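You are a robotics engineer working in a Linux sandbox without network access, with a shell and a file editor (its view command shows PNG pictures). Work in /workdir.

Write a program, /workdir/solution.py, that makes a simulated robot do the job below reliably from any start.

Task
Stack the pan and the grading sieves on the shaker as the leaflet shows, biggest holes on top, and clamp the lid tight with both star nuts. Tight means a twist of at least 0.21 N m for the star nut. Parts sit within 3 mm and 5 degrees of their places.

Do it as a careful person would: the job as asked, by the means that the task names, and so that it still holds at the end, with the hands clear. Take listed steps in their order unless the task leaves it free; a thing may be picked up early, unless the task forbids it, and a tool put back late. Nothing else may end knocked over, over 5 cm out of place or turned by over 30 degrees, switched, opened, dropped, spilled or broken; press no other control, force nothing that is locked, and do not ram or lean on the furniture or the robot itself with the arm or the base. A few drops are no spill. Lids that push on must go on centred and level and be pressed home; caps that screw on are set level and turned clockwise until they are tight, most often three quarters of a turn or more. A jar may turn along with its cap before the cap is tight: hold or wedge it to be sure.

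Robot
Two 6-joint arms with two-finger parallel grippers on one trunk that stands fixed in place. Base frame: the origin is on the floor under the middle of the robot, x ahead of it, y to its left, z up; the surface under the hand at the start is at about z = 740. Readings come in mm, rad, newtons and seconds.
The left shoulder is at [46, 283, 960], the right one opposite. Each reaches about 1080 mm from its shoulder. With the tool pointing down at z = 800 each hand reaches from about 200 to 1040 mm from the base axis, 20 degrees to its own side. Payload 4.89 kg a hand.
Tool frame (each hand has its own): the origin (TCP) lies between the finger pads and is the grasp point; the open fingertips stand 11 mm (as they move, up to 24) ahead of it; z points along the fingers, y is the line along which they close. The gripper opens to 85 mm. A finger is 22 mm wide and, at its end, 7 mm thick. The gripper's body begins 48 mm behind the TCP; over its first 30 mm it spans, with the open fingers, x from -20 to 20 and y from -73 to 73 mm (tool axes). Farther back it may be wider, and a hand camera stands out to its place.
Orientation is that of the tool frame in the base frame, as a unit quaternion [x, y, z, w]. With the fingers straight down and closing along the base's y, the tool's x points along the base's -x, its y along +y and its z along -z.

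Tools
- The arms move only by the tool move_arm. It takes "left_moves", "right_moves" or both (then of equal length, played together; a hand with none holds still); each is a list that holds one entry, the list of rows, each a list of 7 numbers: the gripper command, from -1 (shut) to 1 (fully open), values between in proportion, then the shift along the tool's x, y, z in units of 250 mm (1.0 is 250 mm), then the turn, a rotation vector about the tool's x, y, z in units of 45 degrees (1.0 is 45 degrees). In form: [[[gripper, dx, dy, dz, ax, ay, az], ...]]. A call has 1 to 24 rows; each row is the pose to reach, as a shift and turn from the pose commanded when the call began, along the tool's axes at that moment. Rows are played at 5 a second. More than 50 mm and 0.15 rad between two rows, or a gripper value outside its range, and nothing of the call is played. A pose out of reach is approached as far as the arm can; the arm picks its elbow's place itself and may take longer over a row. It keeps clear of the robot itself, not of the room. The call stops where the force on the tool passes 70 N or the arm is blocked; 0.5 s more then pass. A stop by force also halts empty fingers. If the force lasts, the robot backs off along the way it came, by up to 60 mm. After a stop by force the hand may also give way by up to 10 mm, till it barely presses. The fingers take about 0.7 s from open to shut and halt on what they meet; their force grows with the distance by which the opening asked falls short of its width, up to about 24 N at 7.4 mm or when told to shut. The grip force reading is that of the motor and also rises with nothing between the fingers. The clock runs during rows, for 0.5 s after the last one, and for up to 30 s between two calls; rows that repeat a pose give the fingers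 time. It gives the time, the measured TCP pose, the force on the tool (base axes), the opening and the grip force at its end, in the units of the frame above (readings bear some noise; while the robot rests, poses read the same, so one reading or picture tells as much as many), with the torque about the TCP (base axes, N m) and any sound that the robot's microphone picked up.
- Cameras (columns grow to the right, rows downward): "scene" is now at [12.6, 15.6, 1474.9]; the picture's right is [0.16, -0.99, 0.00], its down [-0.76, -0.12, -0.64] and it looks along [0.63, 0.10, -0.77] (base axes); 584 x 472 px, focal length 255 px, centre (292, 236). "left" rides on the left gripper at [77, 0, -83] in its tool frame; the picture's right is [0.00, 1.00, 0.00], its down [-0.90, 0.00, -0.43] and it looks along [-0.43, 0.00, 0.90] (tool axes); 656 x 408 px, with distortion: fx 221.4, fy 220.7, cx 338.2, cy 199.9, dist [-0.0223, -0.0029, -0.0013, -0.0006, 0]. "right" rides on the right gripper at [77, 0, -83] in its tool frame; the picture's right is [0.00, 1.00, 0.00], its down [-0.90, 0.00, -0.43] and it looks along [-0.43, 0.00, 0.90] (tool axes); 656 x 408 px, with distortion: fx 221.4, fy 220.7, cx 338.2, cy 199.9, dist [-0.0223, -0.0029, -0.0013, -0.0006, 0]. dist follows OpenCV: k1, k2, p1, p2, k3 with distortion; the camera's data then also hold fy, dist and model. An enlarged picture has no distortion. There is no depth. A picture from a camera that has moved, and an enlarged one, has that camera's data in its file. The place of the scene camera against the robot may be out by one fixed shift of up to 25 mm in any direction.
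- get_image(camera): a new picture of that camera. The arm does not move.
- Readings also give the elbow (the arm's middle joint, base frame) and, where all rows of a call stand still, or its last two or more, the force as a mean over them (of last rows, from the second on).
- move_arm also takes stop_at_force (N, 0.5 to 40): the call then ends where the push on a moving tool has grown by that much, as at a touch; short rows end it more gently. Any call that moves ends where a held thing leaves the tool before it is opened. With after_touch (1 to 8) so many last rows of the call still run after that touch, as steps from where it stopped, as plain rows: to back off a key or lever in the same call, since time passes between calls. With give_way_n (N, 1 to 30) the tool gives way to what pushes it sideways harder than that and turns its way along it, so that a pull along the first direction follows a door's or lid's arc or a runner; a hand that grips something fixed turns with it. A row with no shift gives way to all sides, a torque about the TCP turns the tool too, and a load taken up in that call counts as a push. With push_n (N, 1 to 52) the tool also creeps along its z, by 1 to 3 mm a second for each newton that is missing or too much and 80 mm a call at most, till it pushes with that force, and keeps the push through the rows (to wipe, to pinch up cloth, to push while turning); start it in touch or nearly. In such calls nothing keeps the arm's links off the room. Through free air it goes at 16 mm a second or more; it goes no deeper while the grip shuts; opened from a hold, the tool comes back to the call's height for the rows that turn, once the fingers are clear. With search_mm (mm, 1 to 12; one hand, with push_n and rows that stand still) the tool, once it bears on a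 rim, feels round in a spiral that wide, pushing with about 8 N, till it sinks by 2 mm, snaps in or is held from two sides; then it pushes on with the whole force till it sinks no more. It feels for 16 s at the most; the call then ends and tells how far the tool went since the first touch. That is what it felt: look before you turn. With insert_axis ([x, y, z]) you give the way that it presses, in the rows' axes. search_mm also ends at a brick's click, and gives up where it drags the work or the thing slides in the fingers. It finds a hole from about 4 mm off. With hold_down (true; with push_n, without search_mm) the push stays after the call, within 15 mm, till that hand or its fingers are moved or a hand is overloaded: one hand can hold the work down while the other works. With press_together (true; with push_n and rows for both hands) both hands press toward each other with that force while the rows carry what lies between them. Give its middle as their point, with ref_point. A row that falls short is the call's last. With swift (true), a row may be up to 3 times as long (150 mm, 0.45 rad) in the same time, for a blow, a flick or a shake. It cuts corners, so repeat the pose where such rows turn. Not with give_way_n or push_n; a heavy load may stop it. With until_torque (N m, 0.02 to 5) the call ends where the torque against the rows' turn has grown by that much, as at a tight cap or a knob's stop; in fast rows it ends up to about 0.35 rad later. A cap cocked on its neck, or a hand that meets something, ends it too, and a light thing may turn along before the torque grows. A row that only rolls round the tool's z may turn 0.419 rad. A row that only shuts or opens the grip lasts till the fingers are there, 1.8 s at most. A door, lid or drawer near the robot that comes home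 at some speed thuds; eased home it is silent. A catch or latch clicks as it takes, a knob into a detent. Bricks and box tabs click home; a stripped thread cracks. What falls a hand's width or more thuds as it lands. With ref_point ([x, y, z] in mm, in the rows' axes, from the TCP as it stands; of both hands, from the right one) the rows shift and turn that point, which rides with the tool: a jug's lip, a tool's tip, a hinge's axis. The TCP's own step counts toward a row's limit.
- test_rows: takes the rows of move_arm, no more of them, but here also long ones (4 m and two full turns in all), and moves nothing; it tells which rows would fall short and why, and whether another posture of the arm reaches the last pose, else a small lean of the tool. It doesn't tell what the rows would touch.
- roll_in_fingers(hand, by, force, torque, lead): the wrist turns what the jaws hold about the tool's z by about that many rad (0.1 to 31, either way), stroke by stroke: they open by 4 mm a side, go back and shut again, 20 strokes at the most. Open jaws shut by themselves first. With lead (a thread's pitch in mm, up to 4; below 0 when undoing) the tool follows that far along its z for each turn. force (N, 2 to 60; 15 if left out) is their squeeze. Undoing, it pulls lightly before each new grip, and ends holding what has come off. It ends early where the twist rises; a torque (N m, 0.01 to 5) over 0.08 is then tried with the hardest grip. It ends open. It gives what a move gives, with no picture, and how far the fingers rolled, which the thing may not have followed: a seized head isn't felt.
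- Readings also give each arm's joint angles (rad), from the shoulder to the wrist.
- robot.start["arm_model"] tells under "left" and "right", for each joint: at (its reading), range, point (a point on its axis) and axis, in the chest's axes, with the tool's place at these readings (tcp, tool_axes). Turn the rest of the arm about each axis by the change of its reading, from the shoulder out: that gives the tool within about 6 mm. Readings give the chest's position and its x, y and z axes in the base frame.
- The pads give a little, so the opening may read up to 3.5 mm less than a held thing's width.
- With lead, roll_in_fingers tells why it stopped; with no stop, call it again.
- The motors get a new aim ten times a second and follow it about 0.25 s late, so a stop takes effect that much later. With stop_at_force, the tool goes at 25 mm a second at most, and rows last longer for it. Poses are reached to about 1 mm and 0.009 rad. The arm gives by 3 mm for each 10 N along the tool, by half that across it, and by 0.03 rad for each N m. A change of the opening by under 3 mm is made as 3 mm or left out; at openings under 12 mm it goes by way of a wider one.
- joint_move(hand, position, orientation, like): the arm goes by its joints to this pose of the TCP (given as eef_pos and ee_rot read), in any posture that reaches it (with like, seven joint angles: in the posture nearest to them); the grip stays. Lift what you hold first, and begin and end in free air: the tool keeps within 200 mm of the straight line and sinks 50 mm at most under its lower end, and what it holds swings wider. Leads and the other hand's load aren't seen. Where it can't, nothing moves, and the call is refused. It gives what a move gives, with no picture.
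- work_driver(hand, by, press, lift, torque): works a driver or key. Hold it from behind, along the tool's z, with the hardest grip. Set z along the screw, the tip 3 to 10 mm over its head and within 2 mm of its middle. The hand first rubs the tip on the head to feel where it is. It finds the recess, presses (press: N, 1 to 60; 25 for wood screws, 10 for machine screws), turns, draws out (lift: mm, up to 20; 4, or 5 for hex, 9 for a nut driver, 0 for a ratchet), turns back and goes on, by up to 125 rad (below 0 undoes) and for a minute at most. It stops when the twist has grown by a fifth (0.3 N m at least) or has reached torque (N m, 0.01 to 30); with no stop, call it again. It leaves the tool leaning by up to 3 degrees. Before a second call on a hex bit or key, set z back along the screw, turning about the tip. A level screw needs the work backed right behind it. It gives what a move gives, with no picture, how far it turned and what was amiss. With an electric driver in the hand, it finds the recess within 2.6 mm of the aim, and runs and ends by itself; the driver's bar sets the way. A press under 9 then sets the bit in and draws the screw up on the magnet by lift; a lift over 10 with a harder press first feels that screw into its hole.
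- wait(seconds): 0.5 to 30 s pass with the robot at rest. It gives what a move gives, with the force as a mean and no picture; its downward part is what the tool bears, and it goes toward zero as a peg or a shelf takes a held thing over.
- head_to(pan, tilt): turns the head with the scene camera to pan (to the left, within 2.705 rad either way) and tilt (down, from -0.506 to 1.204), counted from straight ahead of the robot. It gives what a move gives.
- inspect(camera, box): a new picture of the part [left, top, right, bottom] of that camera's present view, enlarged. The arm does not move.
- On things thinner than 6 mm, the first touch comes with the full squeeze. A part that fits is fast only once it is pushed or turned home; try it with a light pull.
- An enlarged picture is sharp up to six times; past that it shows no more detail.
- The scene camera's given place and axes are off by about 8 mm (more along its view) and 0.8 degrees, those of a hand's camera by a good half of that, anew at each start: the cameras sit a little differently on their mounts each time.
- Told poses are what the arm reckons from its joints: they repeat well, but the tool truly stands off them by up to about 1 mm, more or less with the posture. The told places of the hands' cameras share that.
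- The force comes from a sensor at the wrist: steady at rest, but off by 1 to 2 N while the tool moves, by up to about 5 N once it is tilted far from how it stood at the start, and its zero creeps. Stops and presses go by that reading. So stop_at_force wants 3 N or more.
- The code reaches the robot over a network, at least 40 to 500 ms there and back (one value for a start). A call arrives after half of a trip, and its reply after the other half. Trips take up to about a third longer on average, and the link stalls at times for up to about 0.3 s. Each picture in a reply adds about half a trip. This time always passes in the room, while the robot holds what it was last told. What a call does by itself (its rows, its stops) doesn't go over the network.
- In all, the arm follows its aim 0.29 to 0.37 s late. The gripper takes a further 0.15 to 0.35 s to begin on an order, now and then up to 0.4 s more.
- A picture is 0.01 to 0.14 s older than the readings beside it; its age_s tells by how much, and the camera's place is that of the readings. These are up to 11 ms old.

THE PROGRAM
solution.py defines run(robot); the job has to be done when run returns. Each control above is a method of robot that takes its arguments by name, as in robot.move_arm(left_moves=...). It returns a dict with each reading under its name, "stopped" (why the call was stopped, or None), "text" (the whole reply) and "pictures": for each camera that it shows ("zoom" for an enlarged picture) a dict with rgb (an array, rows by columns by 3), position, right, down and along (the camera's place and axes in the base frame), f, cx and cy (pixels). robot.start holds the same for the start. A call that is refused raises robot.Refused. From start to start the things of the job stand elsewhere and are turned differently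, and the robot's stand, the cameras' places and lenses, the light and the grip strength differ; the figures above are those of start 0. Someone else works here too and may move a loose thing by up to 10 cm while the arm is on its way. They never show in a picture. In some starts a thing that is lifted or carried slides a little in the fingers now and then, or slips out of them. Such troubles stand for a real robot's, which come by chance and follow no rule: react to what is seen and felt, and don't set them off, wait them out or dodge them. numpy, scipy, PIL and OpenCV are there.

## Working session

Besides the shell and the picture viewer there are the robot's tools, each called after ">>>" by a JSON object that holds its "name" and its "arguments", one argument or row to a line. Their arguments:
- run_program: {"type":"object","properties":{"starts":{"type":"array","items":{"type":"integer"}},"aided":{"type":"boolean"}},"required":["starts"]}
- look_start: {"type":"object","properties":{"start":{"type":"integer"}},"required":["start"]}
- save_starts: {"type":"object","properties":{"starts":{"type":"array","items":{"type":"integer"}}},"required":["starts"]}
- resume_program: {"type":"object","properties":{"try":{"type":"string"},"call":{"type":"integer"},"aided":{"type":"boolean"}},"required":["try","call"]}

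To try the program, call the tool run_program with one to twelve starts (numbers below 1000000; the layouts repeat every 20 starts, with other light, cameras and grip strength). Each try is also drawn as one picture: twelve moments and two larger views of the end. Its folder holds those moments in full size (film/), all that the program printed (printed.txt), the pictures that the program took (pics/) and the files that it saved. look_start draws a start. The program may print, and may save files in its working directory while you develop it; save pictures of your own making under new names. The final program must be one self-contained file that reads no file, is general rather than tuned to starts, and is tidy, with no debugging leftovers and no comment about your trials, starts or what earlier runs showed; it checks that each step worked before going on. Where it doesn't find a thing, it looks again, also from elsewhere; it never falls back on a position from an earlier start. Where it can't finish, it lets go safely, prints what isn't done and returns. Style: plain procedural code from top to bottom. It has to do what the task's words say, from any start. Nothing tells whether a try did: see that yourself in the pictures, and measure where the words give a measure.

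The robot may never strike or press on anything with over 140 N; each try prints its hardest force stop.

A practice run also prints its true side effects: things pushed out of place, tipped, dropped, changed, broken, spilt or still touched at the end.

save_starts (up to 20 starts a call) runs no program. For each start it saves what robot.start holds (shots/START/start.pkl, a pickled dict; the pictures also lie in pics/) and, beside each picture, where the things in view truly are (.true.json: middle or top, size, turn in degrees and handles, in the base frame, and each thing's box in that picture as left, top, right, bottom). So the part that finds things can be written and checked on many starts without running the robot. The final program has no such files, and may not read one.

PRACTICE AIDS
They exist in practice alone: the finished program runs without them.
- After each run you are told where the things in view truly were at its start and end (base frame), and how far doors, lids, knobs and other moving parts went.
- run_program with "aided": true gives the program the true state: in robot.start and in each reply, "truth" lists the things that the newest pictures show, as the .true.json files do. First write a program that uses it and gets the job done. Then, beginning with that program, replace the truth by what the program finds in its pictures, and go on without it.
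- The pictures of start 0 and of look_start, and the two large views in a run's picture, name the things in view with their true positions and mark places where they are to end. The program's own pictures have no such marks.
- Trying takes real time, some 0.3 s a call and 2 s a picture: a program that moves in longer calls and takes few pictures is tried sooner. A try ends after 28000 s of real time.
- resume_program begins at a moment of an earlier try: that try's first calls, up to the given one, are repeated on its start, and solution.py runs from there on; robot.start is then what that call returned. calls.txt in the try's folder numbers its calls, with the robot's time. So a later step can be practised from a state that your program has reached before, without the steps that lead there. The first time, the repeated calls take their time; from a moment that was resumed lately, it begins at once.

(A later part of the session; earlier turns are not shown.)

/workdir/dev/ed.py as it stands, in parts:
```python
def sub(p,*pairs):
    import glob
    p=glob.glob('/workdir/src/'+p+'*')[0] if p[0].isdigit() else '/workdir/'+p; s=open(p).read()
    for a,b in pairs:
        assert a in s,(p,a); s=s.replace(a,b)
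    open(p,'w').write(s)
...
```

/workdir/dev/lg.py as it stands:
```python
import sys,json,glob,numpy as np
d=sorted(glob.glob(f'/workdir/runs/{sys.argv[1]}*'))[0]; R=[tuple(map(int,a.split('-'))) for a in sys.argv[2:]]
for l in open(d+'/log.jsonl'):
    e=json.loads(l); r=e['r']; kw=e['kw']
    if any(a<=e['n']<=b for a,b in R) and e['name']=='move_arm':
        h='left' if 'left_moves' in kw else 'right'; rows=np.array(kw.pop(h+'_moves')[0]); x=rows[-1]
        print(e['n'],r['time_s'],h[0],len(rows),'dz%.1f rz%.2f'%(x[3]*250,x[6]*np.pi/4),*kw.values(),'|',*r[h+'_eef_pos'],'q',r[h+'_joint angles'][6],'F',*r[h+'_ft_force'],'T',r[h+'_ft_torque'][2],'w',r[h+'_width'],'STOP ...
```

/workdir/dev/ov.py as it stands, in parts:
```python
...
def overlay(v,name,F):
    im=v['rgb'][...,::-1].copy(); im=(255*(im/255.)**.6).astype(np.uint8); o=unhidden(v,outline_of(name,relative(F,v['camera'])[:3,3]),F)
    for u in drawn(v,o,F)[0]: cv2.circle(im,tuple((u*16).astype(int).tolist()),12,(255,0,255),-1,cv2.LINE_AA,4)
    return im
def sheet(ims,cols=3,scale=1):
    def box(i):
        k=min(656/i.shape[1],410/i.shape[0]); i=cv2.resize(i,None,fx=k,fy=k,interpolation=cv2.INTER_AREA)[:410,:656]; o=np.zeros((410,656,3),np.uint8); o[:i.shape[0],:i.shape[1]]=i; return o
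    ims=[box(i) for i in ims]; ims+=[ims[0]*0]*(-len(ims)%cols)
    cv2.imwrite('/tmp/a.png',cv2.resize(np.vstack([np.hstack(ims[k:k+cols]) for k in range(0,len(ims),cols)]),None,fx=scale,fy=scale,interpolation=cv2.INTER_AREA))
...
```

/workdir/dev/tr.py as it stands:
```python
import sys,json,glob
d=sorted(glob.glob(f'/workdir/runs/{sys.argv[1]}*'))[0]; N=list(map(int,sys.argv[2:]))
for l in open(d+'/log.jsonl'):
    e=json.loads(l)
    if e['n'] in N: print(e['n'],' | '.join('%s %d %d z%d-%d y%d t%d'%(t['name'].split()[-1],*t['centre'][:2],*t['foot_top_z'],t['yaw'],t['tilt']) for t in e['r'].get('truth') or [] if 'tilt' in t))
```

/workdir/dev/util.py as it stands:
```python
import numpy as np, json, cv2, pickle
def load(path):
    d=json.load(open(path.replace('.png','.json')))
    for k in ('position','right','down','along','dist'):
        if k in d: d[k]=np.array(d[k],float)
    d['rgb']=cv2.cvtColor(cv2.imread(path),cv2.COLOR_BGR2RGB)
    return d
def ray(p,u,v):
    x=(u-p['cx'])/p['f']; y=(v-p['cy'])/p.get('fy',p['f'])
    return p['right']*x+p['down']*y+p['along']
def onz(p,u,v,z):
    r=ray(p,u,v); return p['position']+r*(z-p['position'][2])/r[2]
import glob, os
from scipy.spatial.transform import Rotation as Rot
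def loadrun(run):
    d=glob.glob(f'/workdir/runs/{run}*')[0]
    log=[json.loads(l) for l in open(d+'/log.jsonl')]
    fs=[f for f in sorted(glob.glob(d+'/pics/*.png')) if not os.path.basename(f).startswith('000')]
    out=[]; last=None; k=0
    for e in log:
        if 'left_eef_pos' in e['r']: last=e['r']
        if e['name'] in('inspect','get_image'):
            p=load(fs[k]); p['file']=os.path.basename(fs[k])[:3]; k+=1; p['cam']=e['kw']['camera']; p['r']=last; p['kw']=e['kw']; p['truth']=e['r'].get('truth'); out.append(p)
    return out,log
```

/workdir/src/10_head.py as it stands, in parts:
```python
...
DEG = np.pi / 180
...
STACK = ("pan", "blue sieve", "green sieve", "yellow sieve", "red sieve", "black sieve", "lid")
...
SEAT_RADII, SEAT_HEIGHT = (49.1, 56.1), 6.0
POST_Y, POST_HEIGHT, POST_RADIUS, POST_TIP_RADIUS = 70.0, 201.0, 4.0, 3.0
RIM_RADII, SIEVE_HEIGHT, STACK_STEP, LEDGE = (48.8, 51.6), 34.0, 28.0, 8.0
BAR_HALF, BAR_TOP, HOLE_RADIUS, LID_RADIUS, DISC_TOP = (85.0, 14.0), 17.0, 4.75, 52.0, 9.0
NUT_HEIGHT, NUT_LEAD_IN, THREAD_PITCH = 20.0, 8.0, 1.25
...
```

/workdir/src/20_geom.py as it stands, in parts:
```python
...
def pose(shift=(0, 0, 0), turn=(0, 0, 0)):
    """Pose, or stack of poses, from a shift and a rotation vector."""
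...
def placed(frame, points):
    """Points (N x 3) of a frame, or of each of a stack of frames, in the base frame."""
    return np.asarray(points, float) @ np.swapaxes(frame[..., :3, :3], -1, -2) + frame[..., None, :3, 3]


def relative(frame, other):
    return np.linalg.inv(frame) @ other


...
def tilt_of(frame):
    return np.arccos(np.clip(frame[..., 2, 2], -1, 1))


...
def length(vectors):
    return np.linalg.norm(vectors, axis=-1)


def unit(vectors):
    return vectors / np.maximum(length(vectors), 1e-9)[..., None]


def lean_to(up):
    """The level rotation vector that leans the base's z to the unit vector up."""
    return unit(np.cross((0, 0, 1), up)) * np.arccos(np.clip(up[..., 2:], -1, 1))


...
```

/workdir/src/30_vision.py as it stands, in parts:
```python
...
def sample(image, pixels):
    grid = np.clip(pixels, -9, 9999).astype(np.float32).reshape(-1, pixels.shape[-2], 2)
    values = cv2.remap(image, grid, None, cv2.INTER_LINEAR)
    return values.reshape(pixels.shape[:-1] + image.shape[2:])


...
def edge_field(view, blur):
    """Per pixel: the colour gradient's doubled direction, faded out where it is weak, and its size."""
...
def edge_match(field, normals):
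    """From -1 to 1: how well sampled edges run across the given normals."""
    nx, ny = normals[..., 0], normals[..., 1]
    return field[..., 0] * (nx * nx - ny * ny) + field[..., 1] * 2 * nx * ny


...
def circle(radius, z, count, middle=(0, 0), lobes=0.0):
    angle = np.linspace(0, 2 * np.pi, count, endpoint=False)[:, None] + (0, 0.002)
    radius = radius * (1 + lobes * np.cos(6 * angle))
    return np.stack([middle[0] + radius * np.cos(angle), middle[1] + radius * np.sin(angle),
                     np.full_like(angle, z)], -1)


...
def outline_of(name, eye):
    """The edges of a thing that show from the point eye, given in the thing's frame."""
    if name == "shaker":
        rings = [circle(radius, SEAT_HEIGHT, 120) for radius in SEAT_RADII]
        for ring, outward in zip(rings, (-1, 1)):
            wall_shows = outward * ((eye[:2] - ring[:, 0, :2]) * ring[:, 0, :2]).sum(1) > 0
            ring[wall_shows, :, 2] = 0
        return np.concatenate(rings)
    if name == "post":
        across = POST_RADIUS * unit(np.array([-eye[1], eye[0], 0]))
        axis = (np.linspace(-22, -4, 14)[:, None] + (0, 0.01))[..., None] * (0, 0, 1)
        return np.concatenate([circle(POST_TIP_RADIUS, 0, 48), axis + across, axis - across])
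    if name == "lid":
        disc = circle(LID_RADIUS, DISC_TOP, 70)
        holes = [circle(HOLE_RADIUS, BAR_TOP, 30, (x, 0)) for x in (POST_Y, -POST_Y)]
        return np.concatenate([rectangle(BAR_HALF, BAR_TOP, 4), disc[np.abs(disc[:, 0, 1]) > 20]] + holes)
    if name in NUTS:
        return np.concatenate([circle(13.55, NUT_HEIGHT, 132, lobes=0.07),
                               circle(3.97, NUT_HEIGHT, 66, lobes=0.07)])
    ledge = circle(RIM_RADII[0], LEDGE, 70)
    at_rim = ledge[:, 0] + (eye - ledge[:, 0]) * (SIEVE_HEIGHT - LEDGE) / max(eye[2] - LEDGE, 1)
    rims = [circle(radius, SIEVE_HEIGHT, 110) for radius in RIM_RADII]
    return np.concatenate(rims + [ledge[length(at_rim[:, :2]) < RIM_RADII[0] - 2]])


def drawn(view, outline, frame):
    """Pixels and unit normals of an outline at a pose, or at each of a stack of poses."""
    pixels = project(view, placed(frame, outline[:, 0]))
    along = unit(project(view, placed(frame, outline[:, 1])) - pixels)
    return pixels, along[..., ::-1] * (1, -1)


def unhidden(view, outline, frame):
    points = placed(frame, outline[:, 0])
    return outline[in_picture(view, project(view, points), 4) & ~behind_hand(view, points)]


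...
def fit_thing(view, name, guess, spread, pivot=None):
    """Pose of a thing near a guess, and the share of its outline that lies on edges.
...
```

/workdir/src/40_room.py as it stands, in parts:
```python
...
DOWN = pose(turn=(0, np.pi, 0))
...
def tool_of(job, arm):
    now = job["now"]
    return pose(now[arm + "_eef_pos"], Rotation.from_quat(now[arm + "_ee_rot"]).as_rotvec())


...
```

```bash
cd /workdir/dev; cat > evalhold3.py <<'E'
from ov import *
import data
from multiprocessing import Pool
S=pickle.load(open('/tmp/hold.pkl','rb'))
S=[s for s in S if not s[0].startswith('012_start3')]
cv2.setNumThreads(1)
def ideal(h):
    sg=np.sign(h[1,3]); up=h[:3,2].copy(); up[1]=-sg*0.5*DEG; up=unit(up)
    rim=placed(h,[(0,0,17)])[0]; rim[1]=sg*49.95
    F=DOWN@pose(turn=lean_to(DOWN[:3,:3].T@up)); F[:3,3]=rim-17*up
    return F
def job(k):
    run,n,v,a,r,c,tilt=S[k]; v=dict(v,edges={})
    g=v['tool']@ideal(relative(v['tool'],a[1])); out=[]
    for sp in V:
        F,q=fit_thing(v,a[0],g,np.array(sp),a[3])
        h=relative(v['tool'],F); sg=np.sign(h[1,3])
        out.append([*((placed(h,[(0,0,17)])[0]-placed(np.linalg.inv(v['tool']),[c])[0])*(1,sg,1)),h[1,2]*sg/DEG,q])
    return out
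V=[(3,0,4,0.02,0.12,0),(3,0,4,0,0.12,0)]
R=np.array(Pool(2).map(job,range(len(S))))
for name in STACK[:-1]:
    m=np.array([s[3][0]==name for s in S])
    for j in range(len(V)): print(name,m.sum(),j,R[m,j].mean(0),R[m,j].std(0),np.abs(R[m,j,:3]).max(0),R[m,j,4].min())
E
time python3 evalhold3.py
```

```text
pan 52 0 [ 0.29  0.09  0.23 -0.16  0.64] [0.67 0.37 0.9  0.42 0.05] [2.37 0.87 2.77] 0.5359477124183006
pan 52 1 [ 0.24  0.12  0.41 -0.48  0.64] [0.65 0.37 0.81 0.04 0.05] [2.27 0.89 2.94] 0.525974025974026
blue sieve 218 0 [ 0.28  0.5   0.5  -0.65  0.71] [0.58 0.53 0.55 0.62 0.08] [1.76 1.82 1.91] 0.47096774193548385
blue sieve 218 1 [ 0.28  0.5   0.48 -0.6   0.7 ] [0.57 0.53 0.49 0.3  0.08] [1.76 1.82 1.74] 0.4866666666666667
green sieve 30 0 [ 0.28 -0.11  0.28 -0.27  0.71] [0.62 0.45 0.63 0.27 0.04] [1.46 1.   1.56] 0.5973154362416108
green sieve 30 1 [ 0.27 -0.1   0.38 -0.43  0.7 ] [0.63 0.45 0.61 0.13 0.04] [1.49 0.97 1.64] 0.610738255033557
yellow sieve 31 0 [ 0.39 -0.06  0.24 -0.26  0.73] [0.57 0.47 0.63 0.31 0.05] [1.32 0.91 1.61] 0.6225165562913907
yellow sieve 31 1 [ 0.38 -0.05  0.32 -0.38  0.72] [0.56 0.46 0.59 0.18 0.06] [1.34 0.9  1.76] 0.6054421768707483
red sieve 30 0 [ 0.15  0.02  0.17 -0.24  0.72] [0.74 0.53 0.59 0.34 0.06] [1.73 0.99 1.38] 0.5328947368421053
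red sieve 30 1 [ 0.13  0.03  0.28 -0.41  0.71] [0.76 0.53 0.58 0.11 0.06] [1.79 0.96 1.49] 0.5496688741721855
black sieve 42 0 [ 0.16 -0.06  0.07 -0.22  0.69] [0.55 0.45 0.55 0.35 0.04] [1.64 1.03 1.69] 0.5733333333333334
black sieve 42 1 [ 0.14 -0.05  0.14 -0.41  0.68] [0.55 0.44 0.5  0.14 0.05] [1.54 1.06 1.45] 0.5827814569536424
real	1m44.662s
user	3m19.897s
sys	0m5.098s
```

```bash
cd /workdir/dev; cat > evalhold4.py <<'E'
from ov import *
import data
S=pickle.load(open('/tmp/hold.pkl','rb'))
S=[s for s in S if not s[0].startswith('012_start3') and s[3][0]=='pan']
pickle.dump(S,open('/tmp/holdpan.pkl','wb'))
def ideal(h):
    sg=np.sign(h[1,3]); up=h[:3,2].copy(); up[1]=-sg*0.4*DEG; up=unit(up)
    rim=placed(h,[(0,0,17)])[0]; rim[1]=sg*49.95
    F=DOWN@pose(turn=lean_to(DOWN[:3,:3].T@up)); F[:3,3]=rim-17*up
    return F
R=[]
for run,n,v,a,r,c,tilt in S:
    v=dict(v,edges={}); g=v['tool']@ideal(relative(v['tool'],a[1]))
    F,q=fit_thing(v,a[0],g,np.array((3,0,4,0,0.12,0)),a[3])
    h=relative(v['tool'],F); e=placed(h,[(0,0,17)])[0]-placed(np.linalg.inv(v['tool']),[c])[0]
    R.append((length(e),run,n,e,q,tilt,tilt_of(F)/DEG,overlay(v,'pan',F)))
R.sort(key=lambda r:-r[0])
for r in R[:8]: print(r[1:7])
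sheet([r[7] for r in R[:4]],2,1.3)
E
python3 evalhold4.py
```

```text
('014_start18', 42, array([2.29, 0.89, 2.9 ]), np.float64(0.6883116883116883), 1, np.float64(0.955804159380239))
('014_start18', 44, array([1.41, 0.88, 2.25]), np.float64(0.6578947368421053), 1, np.float64(0.2836942191871265))
('014_start22', 44, array([ 0.85, -0.54,  2.19]), np.float64(0.5882352941176471), 1, np.float64(0.8389174364190739))
('013_start4', 42, array([-0.28,  0.25,  2.11]), np.float64(0.6797385620915033), 1, np.float64(1.1753302045069114))
('013_start9', 44, array([-1.72, -0.13, -0.89]), np.float64(0.6754966887417219), 1, np.float64(0.4810005330834198))
('012_start1', 42, array([0.95, 0.25, 1.48]), np.float64(0.697986577181208), 1, np.float64(1.2601799488120713))
('013_start4', 44, array([0.08, 0.48, 1.65]), np.float64(0.6666666666666666), 1, np.float64(1.1178938102307285))
('013_start2', 44, array([1.56, 0.22, 0.58]), np.float64(0.5666666666666667), 1, np.float64(0.570311231612301))
```

View /tmp/a.png

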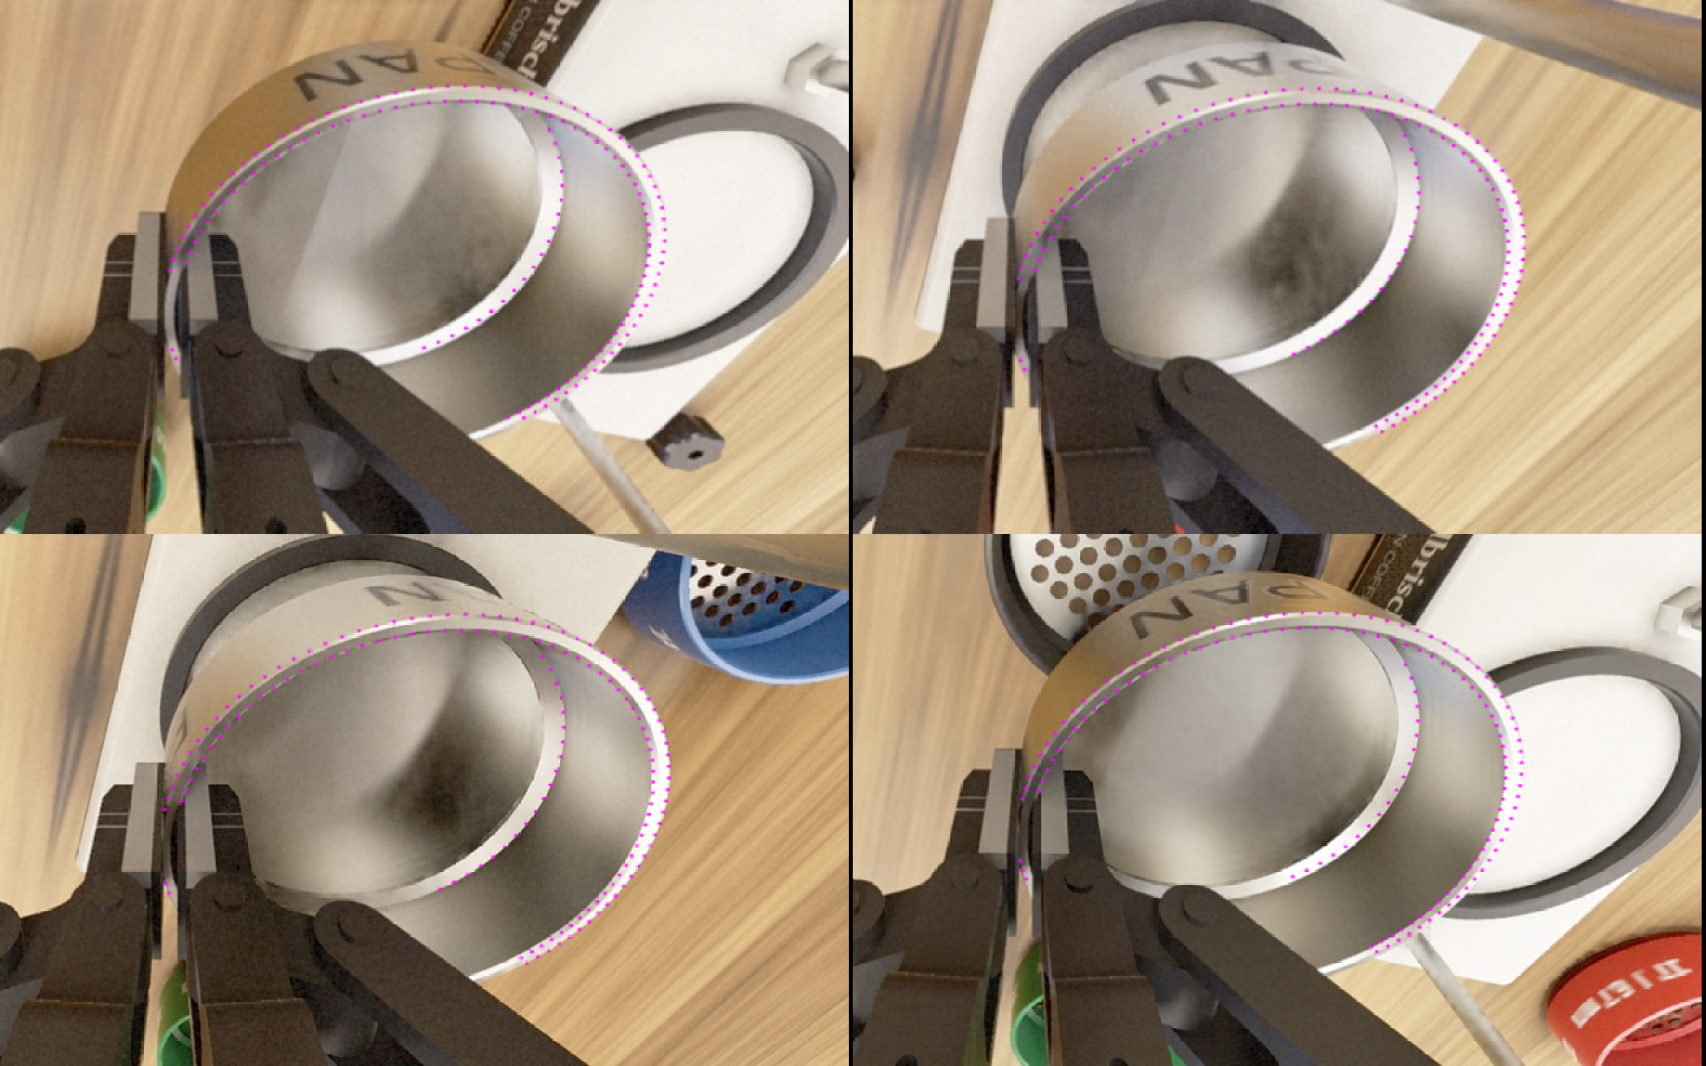

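```bash
cd /workdir/dev; cat > prof2.py <<'E'
from ov import *
import matplotlib; matplotlib.use('Agg'); import matplotlib.pyplot as plt
S=pickle.load(open('/tmp/hold.pkl','rb'))
S=[s for s in S if not s[0].startswith('012_start3')]
def ideal(h):
    sg=np.sign(h[1,3]); up=h[:3,2].copy(); up[1]=-sg*0.4*DEG; up=unit(up)
    rim=placed(h,[(0,0,17)])[0]; rim[1]=sg*49.95
    F=DOWN@pose(turn=lean_to(DOWN[:3,:3].T@up)); F[:3,3]=rim-17*up
    return F
rs=np.arange(41,55,.1)
fig,ax=plt.subplots(4,1,figsize=(12,11))
for name in STACK[:-1]:
    P=np.zeros((4,len(rs)));k=0
    for run,n,v,a,r,c,tilt in [s for s in S if s[3][0]==name][:30]:
        v=dict(v,edges={}); g=v['tool']@ideal(relative(v['tool'],a[1]))
        F,q=fit_thing(v,a[0],g,np.array((3,0,4,0,0.12,0)),a[3]); eye=relative(F,v['camera'])[:3,3]; k+=1
        for j,(z,near) in enumerate(((34,1),(34,-1),(8,-1),(6,1))):
            for i,rr in enumerate(rs):
                o=circle(rr,z,200); o=o[near*(unit(o[:,0,:2])@unit(eye[:2]))>(0.8 if near>0 else -0.2)]; o=unhidden(v,o,F)
                if len(o)<3: continue
                px,nm=drawn(v,o,F); f=sample(edge_field(v,1.2),px[None])[0]
                P[j,i]+=(np.clip(edge_match(f,nm),0,1)*np.sqrt(f[:,2])).mean()
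    for j in range(4): ax[j].plot(rs,P[j]/k,color={'pan':'grey'}.get(name,name.split()[0])); ax[j].grid(True); ax[j].set_xticks(range(41,56))
for j,t in enumerate(('rim near','rim far','ledge z8','wall bottom z6')): ax[j].set_title(t)
plt.tight_layout(); plt.savefig('/tmp/a.png',dpi=80)
E
time python3 prof2.py
```

```text
Traceback (most recent call last):
  File "/workdir/dev/prof2.py", line 2, in <module>
    import matplotlib; matplotlib.use('Agg'); import matplotlib.pyplot as plt
    ^^^^^^^^^^^^^^^^^
ModuleNotFoundError: No module named 'matplotlib'

real	0m0.298s
user	0m0.456s
sys	0m0.041s
```

View /tmp/a.png

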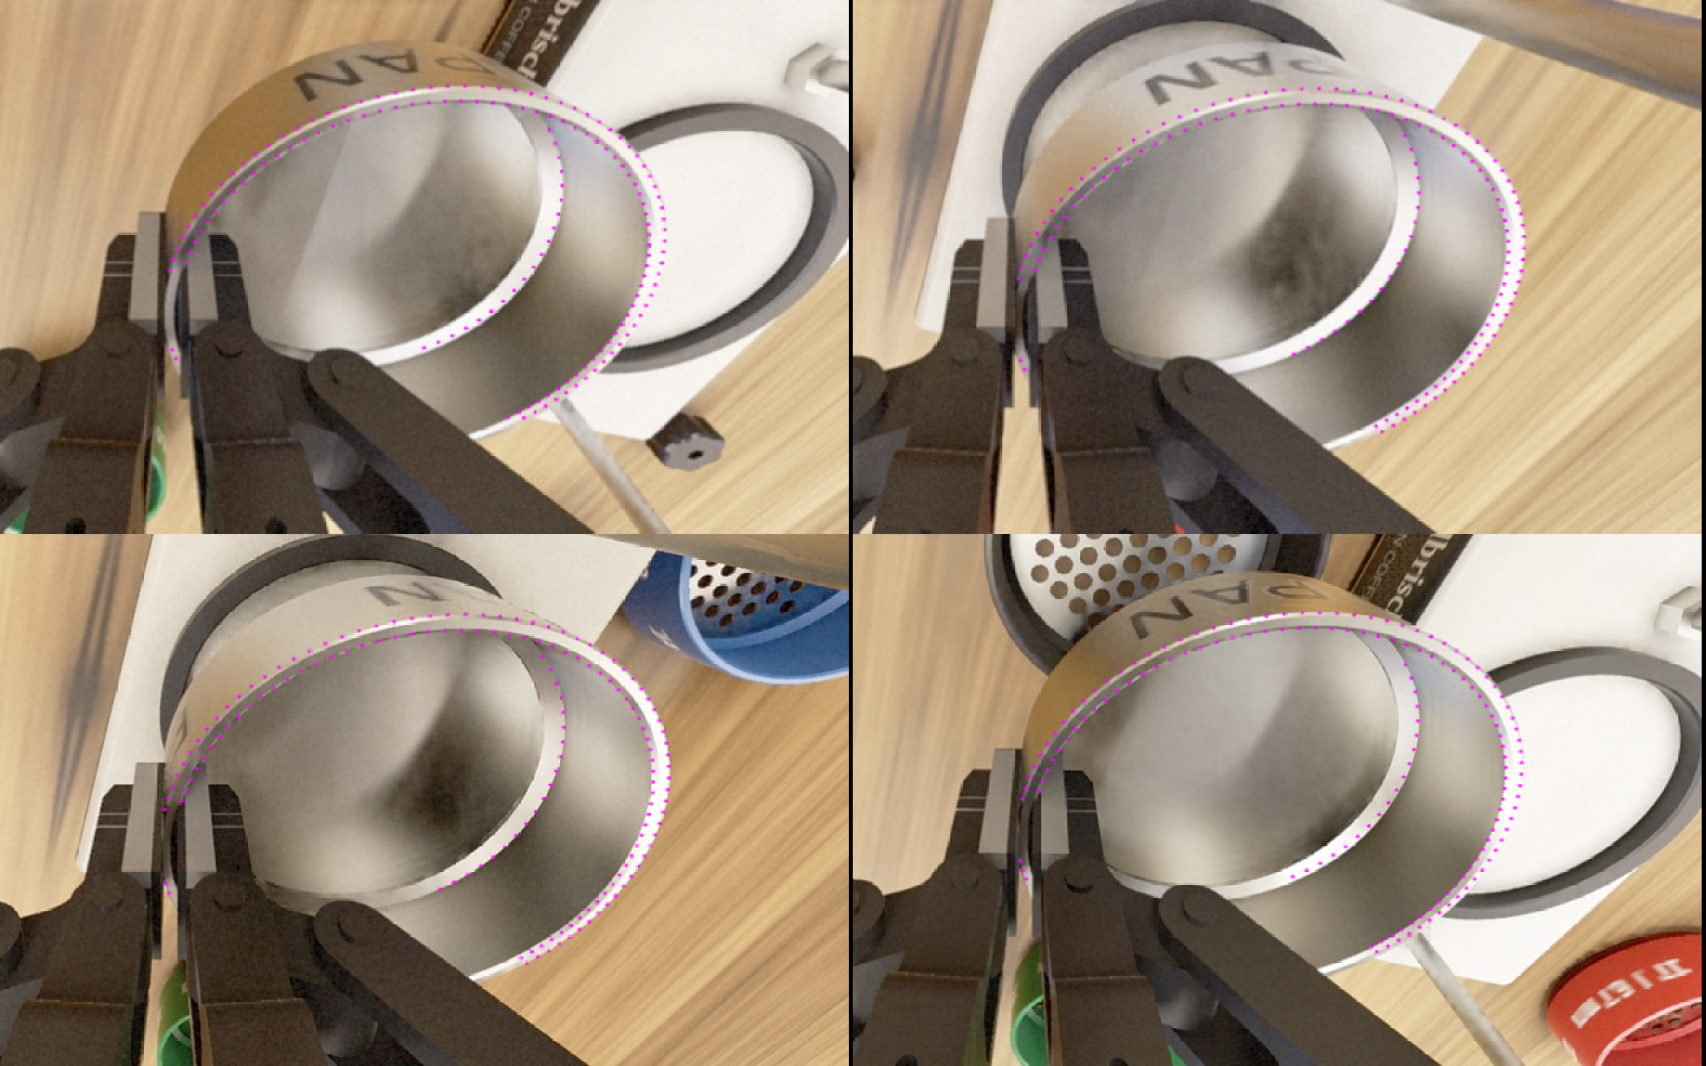

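```bash
cd /workdir/dev; python3 - <<'E'
s=open('prof2.py').read()
s=s.replace("import matplotlib; matplotlib.use('Agg'); import matplotlib.pyplot as plt\n","").replace("fig,ax=plt.subplots(4,1,figsize=(12,11))\n","")
s=s[:s.index("    for j in range(4): ax")]+'''    for j,t in enumerate(('rim near','rim far','ledge z8','wall bottom z6')):
        p=P[j]/k; m=(p==ndimage.maximum_filter1d(p,9))&(p>.35*p.max()); print(name,t,[(round(float(a),1),round(float(b),2)) for a,b in zip(rs[m],p[m])])
'''
open('prof2.py','w').write(s)
E
time python3 prof2.py
```

```text
pan rim near [(48.3, 0.95), (49.0, 1.19), (50.5, 2.03), (51.4, 1.98)]
pan rim far [(48.4, 2.69), (49.8, 1.42), (51.6, 2.32)]
pan ledge z8 [(43.5, 2.78), (49.0, 3.38)]
pan wall bottom z6 [(51.6, 1.57), (54.9, 0.59)]
blue sieve rim near [(48.7, 2.01), (51.6, 1.21)]
blue sieve rim far [(48.2, 2.91), (49.8, 1.62), (51.7, 2.63)]
blue sieve ledge z8 [(43.5, 2.66), (49.0, 3.25)]
blue sieve wall bottom z6 [(48.7, 1.02), (51.7, 2.11)]
green sieve rim near [(48.8, 1.76), (50.8, 0.87), (51.6, 1.17)]
green sieve rim far [(48.3, 2.9), (49.8, 1.75), (51.7, 2.65)]
green sieve ledge z8 [(43.5, 2.66), (48.9, 3.19)]
green sieve wall bottom z6 [(48.5, 1.0), (51.7, 2.31)]
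yellow sieve rim near [(48.7, 2.68), (51.6, 0.96)]
yellow sieve rim far [(48.2, 2.59), (49.8, 1.16), (51.7, 3.15)]
yellow sieve ledge z8 [(43.5, 2.59), (48.9, 2.95)]
yellow sieve wall bottom z6 [(51.8, 2.73)]
red sieve rim near [(48.8, 2.2), (50.7, 0.89), (51.6, 1.13)]
red sieve rim far [(48.3, 2.67), (49.9, 1.72), (51.7, 2.24)]
red sieve ledge z8 [(43.6, 2.55), (49.0, 3.05)]
red sieve wall bottom z6 [(51.6, 2.43)]
black sieve rim near [(48.8, 2.89), (51.5, 1.38)]
black sieve rim far [(48.4, 2.23), (49.9, 1.43), (51.7, 3.1)]
black sieve ledge z8 [(43.7, 2.15), (49.1, 2.63)]
black sieve wall bottom z6 [(48.6, 1.14), (51.5, 2.42)]
real	1m13.990s
user	1m12.756s
sys	0m1.499s
```

```bash
cd /workdir/dev; cat ed.py; python3 - <<'E'
from ed import *
sub('30',('''    ledge = circle(RIM_RADII[0], LEDGE, 70)
    at_rim = ledge[:, 0] + (eye - ledge[:, 0]) * (SIEVE_HEIGHT - LEDGE) / max(eye[2] - LEDGE, 1)
    rims = [circle(radius, SIEVE_HEIGHT, 110) for radius in RIM_RADII]
    return np.concatenate(rims + [ledge[length(at_rim[:, :2]) < RIM_RADII[0] - 2]])
''','''    rim = [circle(RIM_RADII[0], SIEVE_HEIGHT - 0.5, 110), circle(RIM_RADII[1], SIEVE_HEIGHT, 110)]
    ledge = np.concatenate([circle(radius, LEDGE_HEIGHT, 110) for radius in LEDGE_RADII])
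    at_rim = ledge[:, 0] + (eye - ledge[:, 0]) * (SIEVE_HEIGHT - LEDGE_HEIGHT) / max(eye[2] - LEDGE_HEIGHT, 1)
    shoulder = circle(RIM_RADII[1], SEAT_HEIGHT, 110)
    facing = ((eye[:2] - shoulder[:, 0, :2]) * unit(shoulder[:, 0, :2])).sum(1)
    return np.concatenate(rim + [ledge[length(at_rim[:, :2]) < RIM_RADII[0] - 2], shoulder[facing > 0.08 * eye[2]]])
'''))
sub('10',('''RIM_RADII, SIEVE_HEIGHT, STACK_STEP, LEDGE = (48.8, 51.6), 34.0, 28.0, 8.0
''','''RIM_RADII, SIEVE_HEIGHT, STACK_STEP = (48.65, 51.6), 34.0, 28.0
LEDGE_RADII, LEDGE_HEIGHT = (43.5, 49.0), 8.0
'''))
E
time python3 evalhold3.py
```

```text
def sub(p,*pairs):
    import glob
    p=glob.glob('/workdir/src/'+p+'*')[0] if p[0].isdigit() else '/workdir/'+p; s=open(p).read()
    for a,b in pairs:
        assert a in s,(p,a); s=s.replace(a,b)
    open(p,'w').write(s)
def redef(p,name,new):
    import glob,re
    p=glob.glob('/workdir/src/'+p+'*')[0]; s=open(p).read(); i=s.index('def '+name+'('); j=s.find('\n\n\n',i)
    open(p,'w').write(s[:i]+new.strip('\n')+(s[j:] if j>0 else '\n'))
pan 52 0 [ 0.42  0.08 -0.08  0.02  0.77] [0.66 0.37 0.8  0.18 0.05] [2.36 0.87 2.21] 0.6712328767123288
pan 52 1 [ 0.38  0.11  0.16 -0.35  0.78] [0.66 0.37 0.79 0.13 0.04] [2.27 0.89 2.37] 0.6454545454545455
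blue sieve 218 0 [ 0.42  0.49  0.35 -0.5   0.82] [0.56 0.53 0.47 0.53 0.07] [1.98 1.83 1.72] 0.5462555066079295
blue sieve 218 1 [ 0.43  0.5   0.35 -0.5   0.82] [0.56 0.53 0.42 0.32 0.07] [1.96 1.82 1.45] 0.49130434782608695
green sieve 30 0 [ 0.43 -0.12  0.15 -0.13  0.84] [0.61 0.45 0.61 0.22 0.03] [1.58 1.   1.34] 0.726457399103139
green sieve 30 1 [ 0.42 -0.11  0.24 -0.29  0.84] [0.61 0.45 0.6  0.2  0.03] [1.56 0.98 1.43] 0.7399103139013453
yellow sieve 31 0 [ 0.54 -0.07  0.14 -0.09  0.85] [0.55 0.47 0.61 0.25 0.04] [1.64 0.92 1.58] 0.7239819004524887
yellow sieve 31 1 [ 0.54 -0.06  0.24 -0.25  0.85] [0.55 0.46 0.6  0.23 0.04] [1.66 0.91 1.65] 0.7375565610859729
red sieve 30 0 [ 0.32  0.01  0.02 -0.11  0.84] [0.71 0.53 0.58 0.33 0.04] [1.88 1.01 1.27] 0.7212389380530974
red sieve 30 1 [ 0.32  0.02  0.11 -0.27  0.84] [0.71 0.53 0.57 0.24 0.04] [1.87 0.99 1.37] 0.72
black sieve 42 0 [ 0.25 -0.07 -0.18 -0.1   0.81] [0.55 0.45 0.53 0.31 0.06] [1.58 1.03 1.24] 0.6008583690987125
black sieve 42 1 [ 0.23 -0.06 -0.08 -0.29  0.8 ] [0.55 0.45 0.51 0.2  0.06] [1.58 1.05 1.37] 0.6177777777777778
real	2m18.230s
user	4m26.404s
sys	0m6.922s
```

```bash
cd /workdir/dev; sed -i 's/^V=.*/V=[(3,0,4,0.01,0.12,0)]/' evalhold3.py; cat >> evalhold3.py <<'E'
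pickle.dump((R,[(s[0],s[1],s[3][0]) for s in S]),open('/tmp/holdres.pkl','wb'))
G={}
for s,r in zip(S,R):
    G.setdefault((s[0],tuple(relative(s[2]['tool'],s[2]['camera'])[:3,3].round(1).tolist())),[]).append(r[0,:3])
for k,g in G.items(): print(k,len(g),np.mean(g,0),np.std(g,0))
E
time python3 evalhold3.py; grep calibrate ../runs/014_start18/trace.txt | cut -c1-200
```

```text
pan 52 0 [ 0.41  0.08 -0.05 -0.04  0.78] [0.67 0.37 0.82 0.17 0.04] [2.33 0.87 2.23] 0.684931506849315
blue sieve 218 0 [ 0.42  0.49  0.35 -0.5   0.82] [0.56 0.53 0.47 0.52 0.06] [1.98 1.83 1.71] 0.5535714285714286
green sieve 30 0 [ 0.43 -0.12  0.15 -0.14  0.84] [0.61 0.45 0.61 0.22 0.03] [1.58 1.   1.34] 0.7309417040358744
yellow sieve 31 0 [ 0.54 -0.07  0.15 -0.1   0.85] [0.55 0.47 0.61 0.25 0.04] [1.64 0.92 1.58] 0.7330316742081447
red sieve 30 0 [ 0.32  0.01  0.02 -0.12  0.84] [0.71 0.53 0.58 0.32 0.04] [1.87 1.   1.27] 0.7244444444444444
black sieve 42 0 [ 0.25 -0.07 -0.17 -0.12  0.81] [0.55 0.45 0.52 0.3  0.06] [1.58 1.03 1.24] 0.6336206896551724
('012_start1', (75.4, 3.1, -86.2)) 6 [ 0.74  0.2  -0.06] [0.23 0.15 0.4 ]
('012_start1', (74.0, -2.9, -75.7)) 6 [0.53 0.42 0.66] [0.34 0.16 0.45]
('012_start11', (76.4, 0.8, -87.0)) 10 [ 0.56  0.27 -0.27] [0.29 0.31 0.27]
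('012_start11', (75.9, -5.8, -93.6)) 2 [ 0.29 -0.26  0.08] [0.09 0.25 0.02]
('012_start4', (77.5, 2.2, -80.7)) 2 [0.34 0.12 0.68] [0.23 0.22 0.14]
('012_start4', (73.5, -1.8, -81.0)) 11 [ 1.07 -0.62 -0.39] [0.31 0.34 0.27]
('013_start10', (72.2, 1.0, -84.9)) 10 [ 0.02  0.14 -0.36] [0.32 0.33 0.33]
('013_start10', (73.7, -3.3, -78.5)) 2 [-0.54  0.4   0.49] [0.17 0.16 0.04]
('013_start12', (74.7, -0.5, -78.5)) 12 [ 0.04  0.09 -0.63] [0.37 0.36 0.29]
('013_start13', (76.3, -2.8, -80.1)) 6 [ 0.02 -0.25  0.12] [0.21 0.44 0.3 ]
('013_start13', (71.3, 0.0, -78.8)) 6 [-0.14  0.52  0.37] [0.17 0.26 0.27]
('013_start14', (74.6, -4.2, -80.1)) 6 [-0.2   0.17  0.22] [0.36 0.28 0.53]
('013_start14', (78.2, 3.7, -84.0)) 6 [ 0.58 -0.16  0.64] [0.23 0.13 0.16]
('013_start2', (78.2, 2.3, -85.7)) 10 [ 1.48 -0.35  0.1 ] [0.28 0.42 0.33]
('013_start2', (78.8, -0.4, -85.2)) 2 [ 0.8  -0.31 -0.19] [0.03 0.28 0.16]
('013_start3', (78.6, -3.4, -85.1)) 8 [ 0.13 -0.31  0.4 ] [0.63 0.41 0.38]
('013_start3', (76.7, -0.4, -83.0)) 4 [ 0.89 -0.26 -0.2 ] [0.28 0.38 0.19]
('013_start4', (77.8, 2.4, -80.6)) 2 [0.03 0.35 1.51] [0.26 0.12 0.08]
('013_start4', (73.3, -1.4, -80.9)) 10 [ 0.49 -0.34  0.31] [0.23 0.24 0.42]
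('013_start5', (73.1, -0.8, -84.5)) 4 [ 0.31  0.2  -0.49] [0.38 0.34 0.39]
('013_start6', (81.6, 3.9, -83.9)) 10 [ 0.66 -0.29 -0.25] [0.27 0.57 0.47]
('013_start6', (69.8, 4.7, -80.9)) 2 [ 0.6   0.34 -0.14] [0.42 0.4  0.2 ]
('013_start7', (85.0, -0.1, -90.3)) 18 [ 0.15  0.24 -0.26] [0.3  0.37 0.34]
('013_start7', (74.9, -6.3, -76.5)) 6 [ 0.35  0.29 -0.24] [0.18 0.22 0.28]
('013_start8', (77.9, 2.2, -78.7)) 8 [ 0.32 -0.05 -0.35] [0.39 0.36 0.41]
('013_start8', (71.2, -3.4, -79.1)) 4 [ 0.07 -0.32  0.42] [0.12 0.24 0.27]
('013_start9', (85.5, -3.7, -91.3)) 6 [-1.21  0.17 -0.83] [0.4  0.23 0.37]
('013_start9', (74.7, 2.0, -86.0)) 6 [-0.35  0.13  0.96] [0.41 0.21 0.21]
('014_start15', (77.2, 0.5, -90.6)) 29 [0.22 0.21 0.47] [0.35 0.34 0.46]
('014_start16', (80.2, -6.0, -79.8)) 4 [-0.09 -0.03 -0.26] [0.32 0.23 0.29]
('014_start16', (72.0, -1.4, -82.8)) 35 [0.54 0.8  0.57] [0.29 0.49 0.43]
('014_start17', (79.0, 0.7, -94.3)) 2 [ 0.03  0.11 -0.58] [0.09 0.19 0.18]
('014_start17', (71.0, 2.1, -79.6)) 35 [-0.07  0.86  0.13] [0.33 0.3  0.31]
('014_start18', (83.8, -1.2, -81.5)) 2 [1.99 0.86 2.2 ] [0.35 0.01 0.03]
('014_start18', (75.7, -1.6, -83.4)) 30 [0.39 0.09 0.49] [0.33 0.35 0.33]
('014_start19', (75.9, 0.6, -85.1)) 4 [ 0.49  0.22 -0.92] [0.4  0.22 0.24]
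('014_start19', (74.0, 2.2, -76.9)) 35 [1.27 0.97 0.59] [0.38 0.38 0.39]
('014_start20', (77.5, -2.1, -82.1)) 2 [ 0.94  0.05 -0.87] [0.27 0.13 0.51]
('014_start20', (76.3, -1.6, -85.8)) 26 [ 0.17  0.23 -0.01] [0.3  0.22 0.32]
('014_start22', (75.1, 1.6, -78.4)) 10 [ 0.79 -0.46  1.15] [0.35 0.26 0.38]
('014_start22', (81.1, -0.4, -76.9)) 2 [ 1.72 -0.26  0.44] [0.26 0.21 0.14]
('014_start26', (74.7, 0.6, -75.0)) 2 [ 0.24  0.44 -0.01] [0.02 0.03 0.26]
   5.5 #4  > calibrate ( left)
  28.3 #18  calibrate ( left) -> ( ) bias [ 0.4 -0.   0.2] corr [-1.6  1.1  0.2] [-2.1 -7.   2.9] shaker <[719.7  89.9 783.7] y-0.1 t0.0> cpu 3.2
  28.3 #18  > calibrate ( right)
  56.9 #33  calibrate ( right) -> ( ) bias [-1.2  1.2  0.3] corr [-1.1 -6.9 -1.8] [-9.1 -0.6 -1.6] shaker <[721.   92.2 783.5] y0.2 t0.0> cpu 3.3
real	1m21.723s
user	2m36.313s
sys	0m3.031s
```

```bash
cd /workdir/dev; cat jumps.py; python3 jumps.py 011 012 013 014_start22 | grep -v -- '-1[78]' | cut -c1-200 | head -50; python3 tr.py 013_start7 135 136 137 138 139 140; python3 lg.py 013_start7 135-140
```

```text
import sys,json,glob,numpy as np
for d in sorted(sum([glob.glob(f'/workdir/runs/{a}*') for a in sys.argv[1:]],[])):
    prev=None; out=[]
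    for l in open(d+'/log.jsonl'):
        e=json.loads(l); T=[t for t in e['r'].get('truth') or [] if t['name'] in('catch pan','grading sieve')]
        if prev and T:
            for p in prev:
                if p['centre'][2] in (801,829,857,885,913,941) and p['tilt']==0:
                    t=min(T,key=lambda t:np.linalg.norm(np.subtract(t['centre'],p['centre'])))
                    dd=np.subtract(t['centre'],p['centre']); dy=(t['yaw']-p['yaw']+180)%360-180
                    if (np.linalg.norm(dd)>1.9 or abs(dy)>2 or t['tilt']>1) and np.linalg.norm(dd)<20:
                        kw=e['kw']; r=np.array((kw.get('left_moves') or kw.get('right_moves') or [[[0]*7]])[0])[-1]
                        out.append('#%d[g%.0f dz%.0f] L%d d%s y%d t%d'%(e['n'],(r[0]+1)*42.5,r[3]*250,(p['centre'][2]-801)/28,dd.astype(int).tolist(),dy,t['tilt']))
        if T: prev=T
    print(d.split('/')[-1],len(out),'; '.join(out[:9]))
012_start11 1 #91[g22 dz0] L1 d[0, -1, 0] y-3 t0
013_start10 0 
013_start2 0 
013_start5 0 
013_start6 1 #126[g0 dz11] L3 d[-2, 1, 0] y0 t0
013_start7 5 #138[g22 dz0] L0 d[-7, -3, 5] y-3 t6; #138[g22 dz0] L1 d[-4, -2, 5] y13 t6; #138[g22 dz0] L2 d[-1, -1, 5] y1 t6; #138[g22 dz0] L3 d[2, 0, 4] y0 t6; #138[g22 dz0] L4 d[4, 1, 4] y-4 t6
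013_start8 2 #80[g0 dz12] L0 d[0, 1, 0] y-4 t0; #80[g0 dz12] L1 d[0, 0, 0] y3 t0
013_start9 0 
014_start22 47 #52[g0 dz-10] L0 d[-2, 1, 11] y0 t0; #82[g0 dz-10] L0 d[1, 1, 10] y0 t1; #87[g0 dz-10] L0 d[0, -1, 10] y0 t0; #92[g0 dz-11] L0 d[0, 1, 11] y0 t0; #97[g0 dz-10] L0 d[0, 0, 10] y0 t0; #11
135 pan 670 40 z784-818 y-53 t0 | sieve 670 40 z812-846 y111 t0 | sieve 670 40 z840-874 y-33 t0 | sieve 670 40 z868-902 y-15 t0 | sieve 669 40 z896-930 y176 t0 | sieve 671 40 z952-988 y-19 t1 | lid 591 242 z740-781 y102 t0 | nut 797 50 z740-760 y-107 t0 | nut 779 -168 z740-760 y-54 t0
136 pan 670 40 z784-818 y-53 t0 | sieve 670 40 z812-846 y111 t0 | sieve 670 40 z840-874 y-33 t0 | sieve 670 40 z868-902 y-15 t0 | sieve 669 40 z896-930 y176 t0 | sieve 670 41 z935-971 y-19 t1 | lid 591 242 z740-781 y102 t0 | nut 797 50 z740-760 y-107 t0 | nut 779 -168 z740-760 y-54 t0
137 pan 670 40 z784-819 y-53 t0 | sieve 670 40 z812-846 y111 t0 | sieve 670 40 z840-875 y-33 t0 | sieve 670 40 z868-903 y-15 t0 | sieve 670 40 z896-931 y176 t0 | sieve 671 40 z924-959 y-19 t0 | lid 591 242 z740-781 y102 t0 | nut 797 50 z740-760 y-107 t0 | nut 779 -168 z740-760 y-54 t0
138 pan 663 37 z782-829 y-56 t6 | sieve 666 38 z810-857 y124 t6 | sieve 669 39 z837-886 y-32 t6 | sieve 672 40 z865-914 y-15 t6 | sieve 674 41 z893-942 y172 t6 | sieve 678 42 z920-970 y-18 t6 | lid 591 242 z740-781 y102 t0 | nut 797 50 z740-760 y-107 t0 | nut 779 -168 z740-760 y-54 t0
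139 pan 663 37 z782-829 y-56 t6 | sieve 666 38 z810-857 y124 t6 | sieve 669 39 z837-886 y-32 t6 | sieve 672 40 z865-914 y-15 t6 | sieve 674 41 z893-942 y172 t6 | sieve 678 42 z920-970 y-18 t6 | lid 591 242 z740-781 y102 t0 | nut 797 50 z740-760 y-107 t0 | nut 779 -168 z740-760 y-54 t0
140 pan 663 37 z782-829 y-56 t6 | sieve 666 38 z810-857 y124 t6 | sieve 669 39 z837-886 y-32 t6 | sieve 672 40 z865-914 y-15 t6 | sieve 674 41 z893-942 y172 t6 | sieve 678 42 z920-970 y-18 t6 | lid 591 242 z740-781 y102 t0 | nut 797 50 z740-760 y-107 t0 | nut 779 -168 z740-760 y-54 t0
136 278.8 r 3 dz16.6 rz-0.00 | 720.2 40.4 972.0 q 2.016 F 0.1 0.0 -0.7 T -0.01 w 3.5 
137 281.6 r 8 dz12.4 rz-0.00 4 | 720.6 40.1 960.1 q 2.014 F 0.4 -0.2 1.0 T -0.02 w 3.5 
138 284.2 r 3 dz0.0 rz0.00 | 721.3 39.7 963.5 q 2.014 F 0.3 -0.2 0.4 T -0.01 w 21.9 
139 285.9 r 3 dz-45.0 rz-0.00 | 720.2 39.7 1004.5 q 2.014 F -0.1 0.2 -0.3 T -0.04 w 21.9 
```

```bash
cd /workdir/dev; cat > reach_err.py <<'E'
from data import *
A=[];B=[];C=[]
for d in sorted(glob.glob('/workdir/runs/013*')):
    L=[json.loads(l) for l in open(d+'/log.jsonl')]
    M=[e for e in L if e['name']=='move_arm']
    def err(i):
        e,p=M[i],M[i-1]; h='left' if 'left_moves' in e['kw'] else 'right'; x=np.array(e['kw'][h+'_moves'][0][-1])
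        T0=tool_of({'now':p['r']},h); T1=tool_of({'now':e['r']},h); G=T0@pose(x[1:4]*250,x[4:]*45*DEG)
        D=T1@np.linalg.inv(G)
        return np.r_[(T1-G)[:3,3],Rot.from_matrix(D[:3,:3]).as_rotvec()*1000]
    for i,e in enumerate(M):
        if e['kw'].get('stop_at_force')==4 and i>3 and not M[i-1]['r']['stopped'] and not M[i-2]['r']['stopped']:
            A.append(err(i-2));B.append(err(i-1)); C.append(err(i) if not e['r']['stopped'] else np.full(6,np.nan))
A,B,C=map(np.array,(A,B,C))
print(len(A),np.isfinite(C[:,0]).sum())
for X in A,B,C: print(np.nanmean(X,0),np.nanstd(X,0))
print([round(np.corrcoef(A[:,k],B[:,k])[0,1],2) for k in range(6)]); m=np.isfinite(C[:,0])
print([round(np.corrcoef(C[m,k],B[m,k])[0,1],2) for k in range(6)])
print('A+B',np.std(A+B,0),'B+C',np.nanstd(B+C,0),'A+B+C',np.nanstd(A+B+C,0))
E
python3 reach_err.py; python3 - <<'E'
import json
L=[json.loads(l) for l in open('/workdir/runs/013_start7/log.jsonl')]
print([l for l in L[138]['r']['text'].split('\n') if not l.startswith(('left_','chest','head'))])
E
```

```text
109 41
[ 0.13 -0.01  0.01 -0.11 -1.34  0.67] [0.4  0.45 0.46 3.38 2.74 2.71]
[-0.08  0.03  0.29 -0.31  0.71 -0.21] [0.35 0.35 0.6  3.77 2.92 3.24]
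[ 0.13  0.06  1.03  0.98 -3.19  0.39] [0.27 0.36 0.49 3.22 3.06 3.27]
[np.float64(-0.52), np.float64(-0.46), np.float64(-0.16), np.float64(-0.41), np.float64(-0.47), np.float64(-0.24)]
[np.float64(0.12), np.float64(-0.23), np.float64(-0.43), np.float64(-0.14), np.float64(-0.38), np.float64(-0.48)]
A+B [0.37 0.42 0.7  3.92 2.91 3.68] B+C [0.46 0.42 0.45 4.89 3.4  3.47] A+B+C [0.42 0.4  0.55 4.46 3.61 3.81]
['time_s: 284.2', 'right_eef_pos: [721.3, 39.7, 963.5]', 'right_ee_rot: [0.707, 0.707, 0.004, 0.005]', 'right_ft_force: [0.3, -0.2, 0.4]', 'right_mean force: [0.28, -0.14, 0.67]', 'right_ft_torque: [0.02, 0.02, -0.01]', 'right_width: 21.9', 'right_finger_force: 0.1', 'right_joint angles: [0.443, 0.796, 0.0, 0.911, 1.716, 1.578, 2.014]', 'right_elbow: [330.9, -283.9, 1258.0]', "right joints allow a turn about the tool's z of: [1.047, -5.061]"]
```

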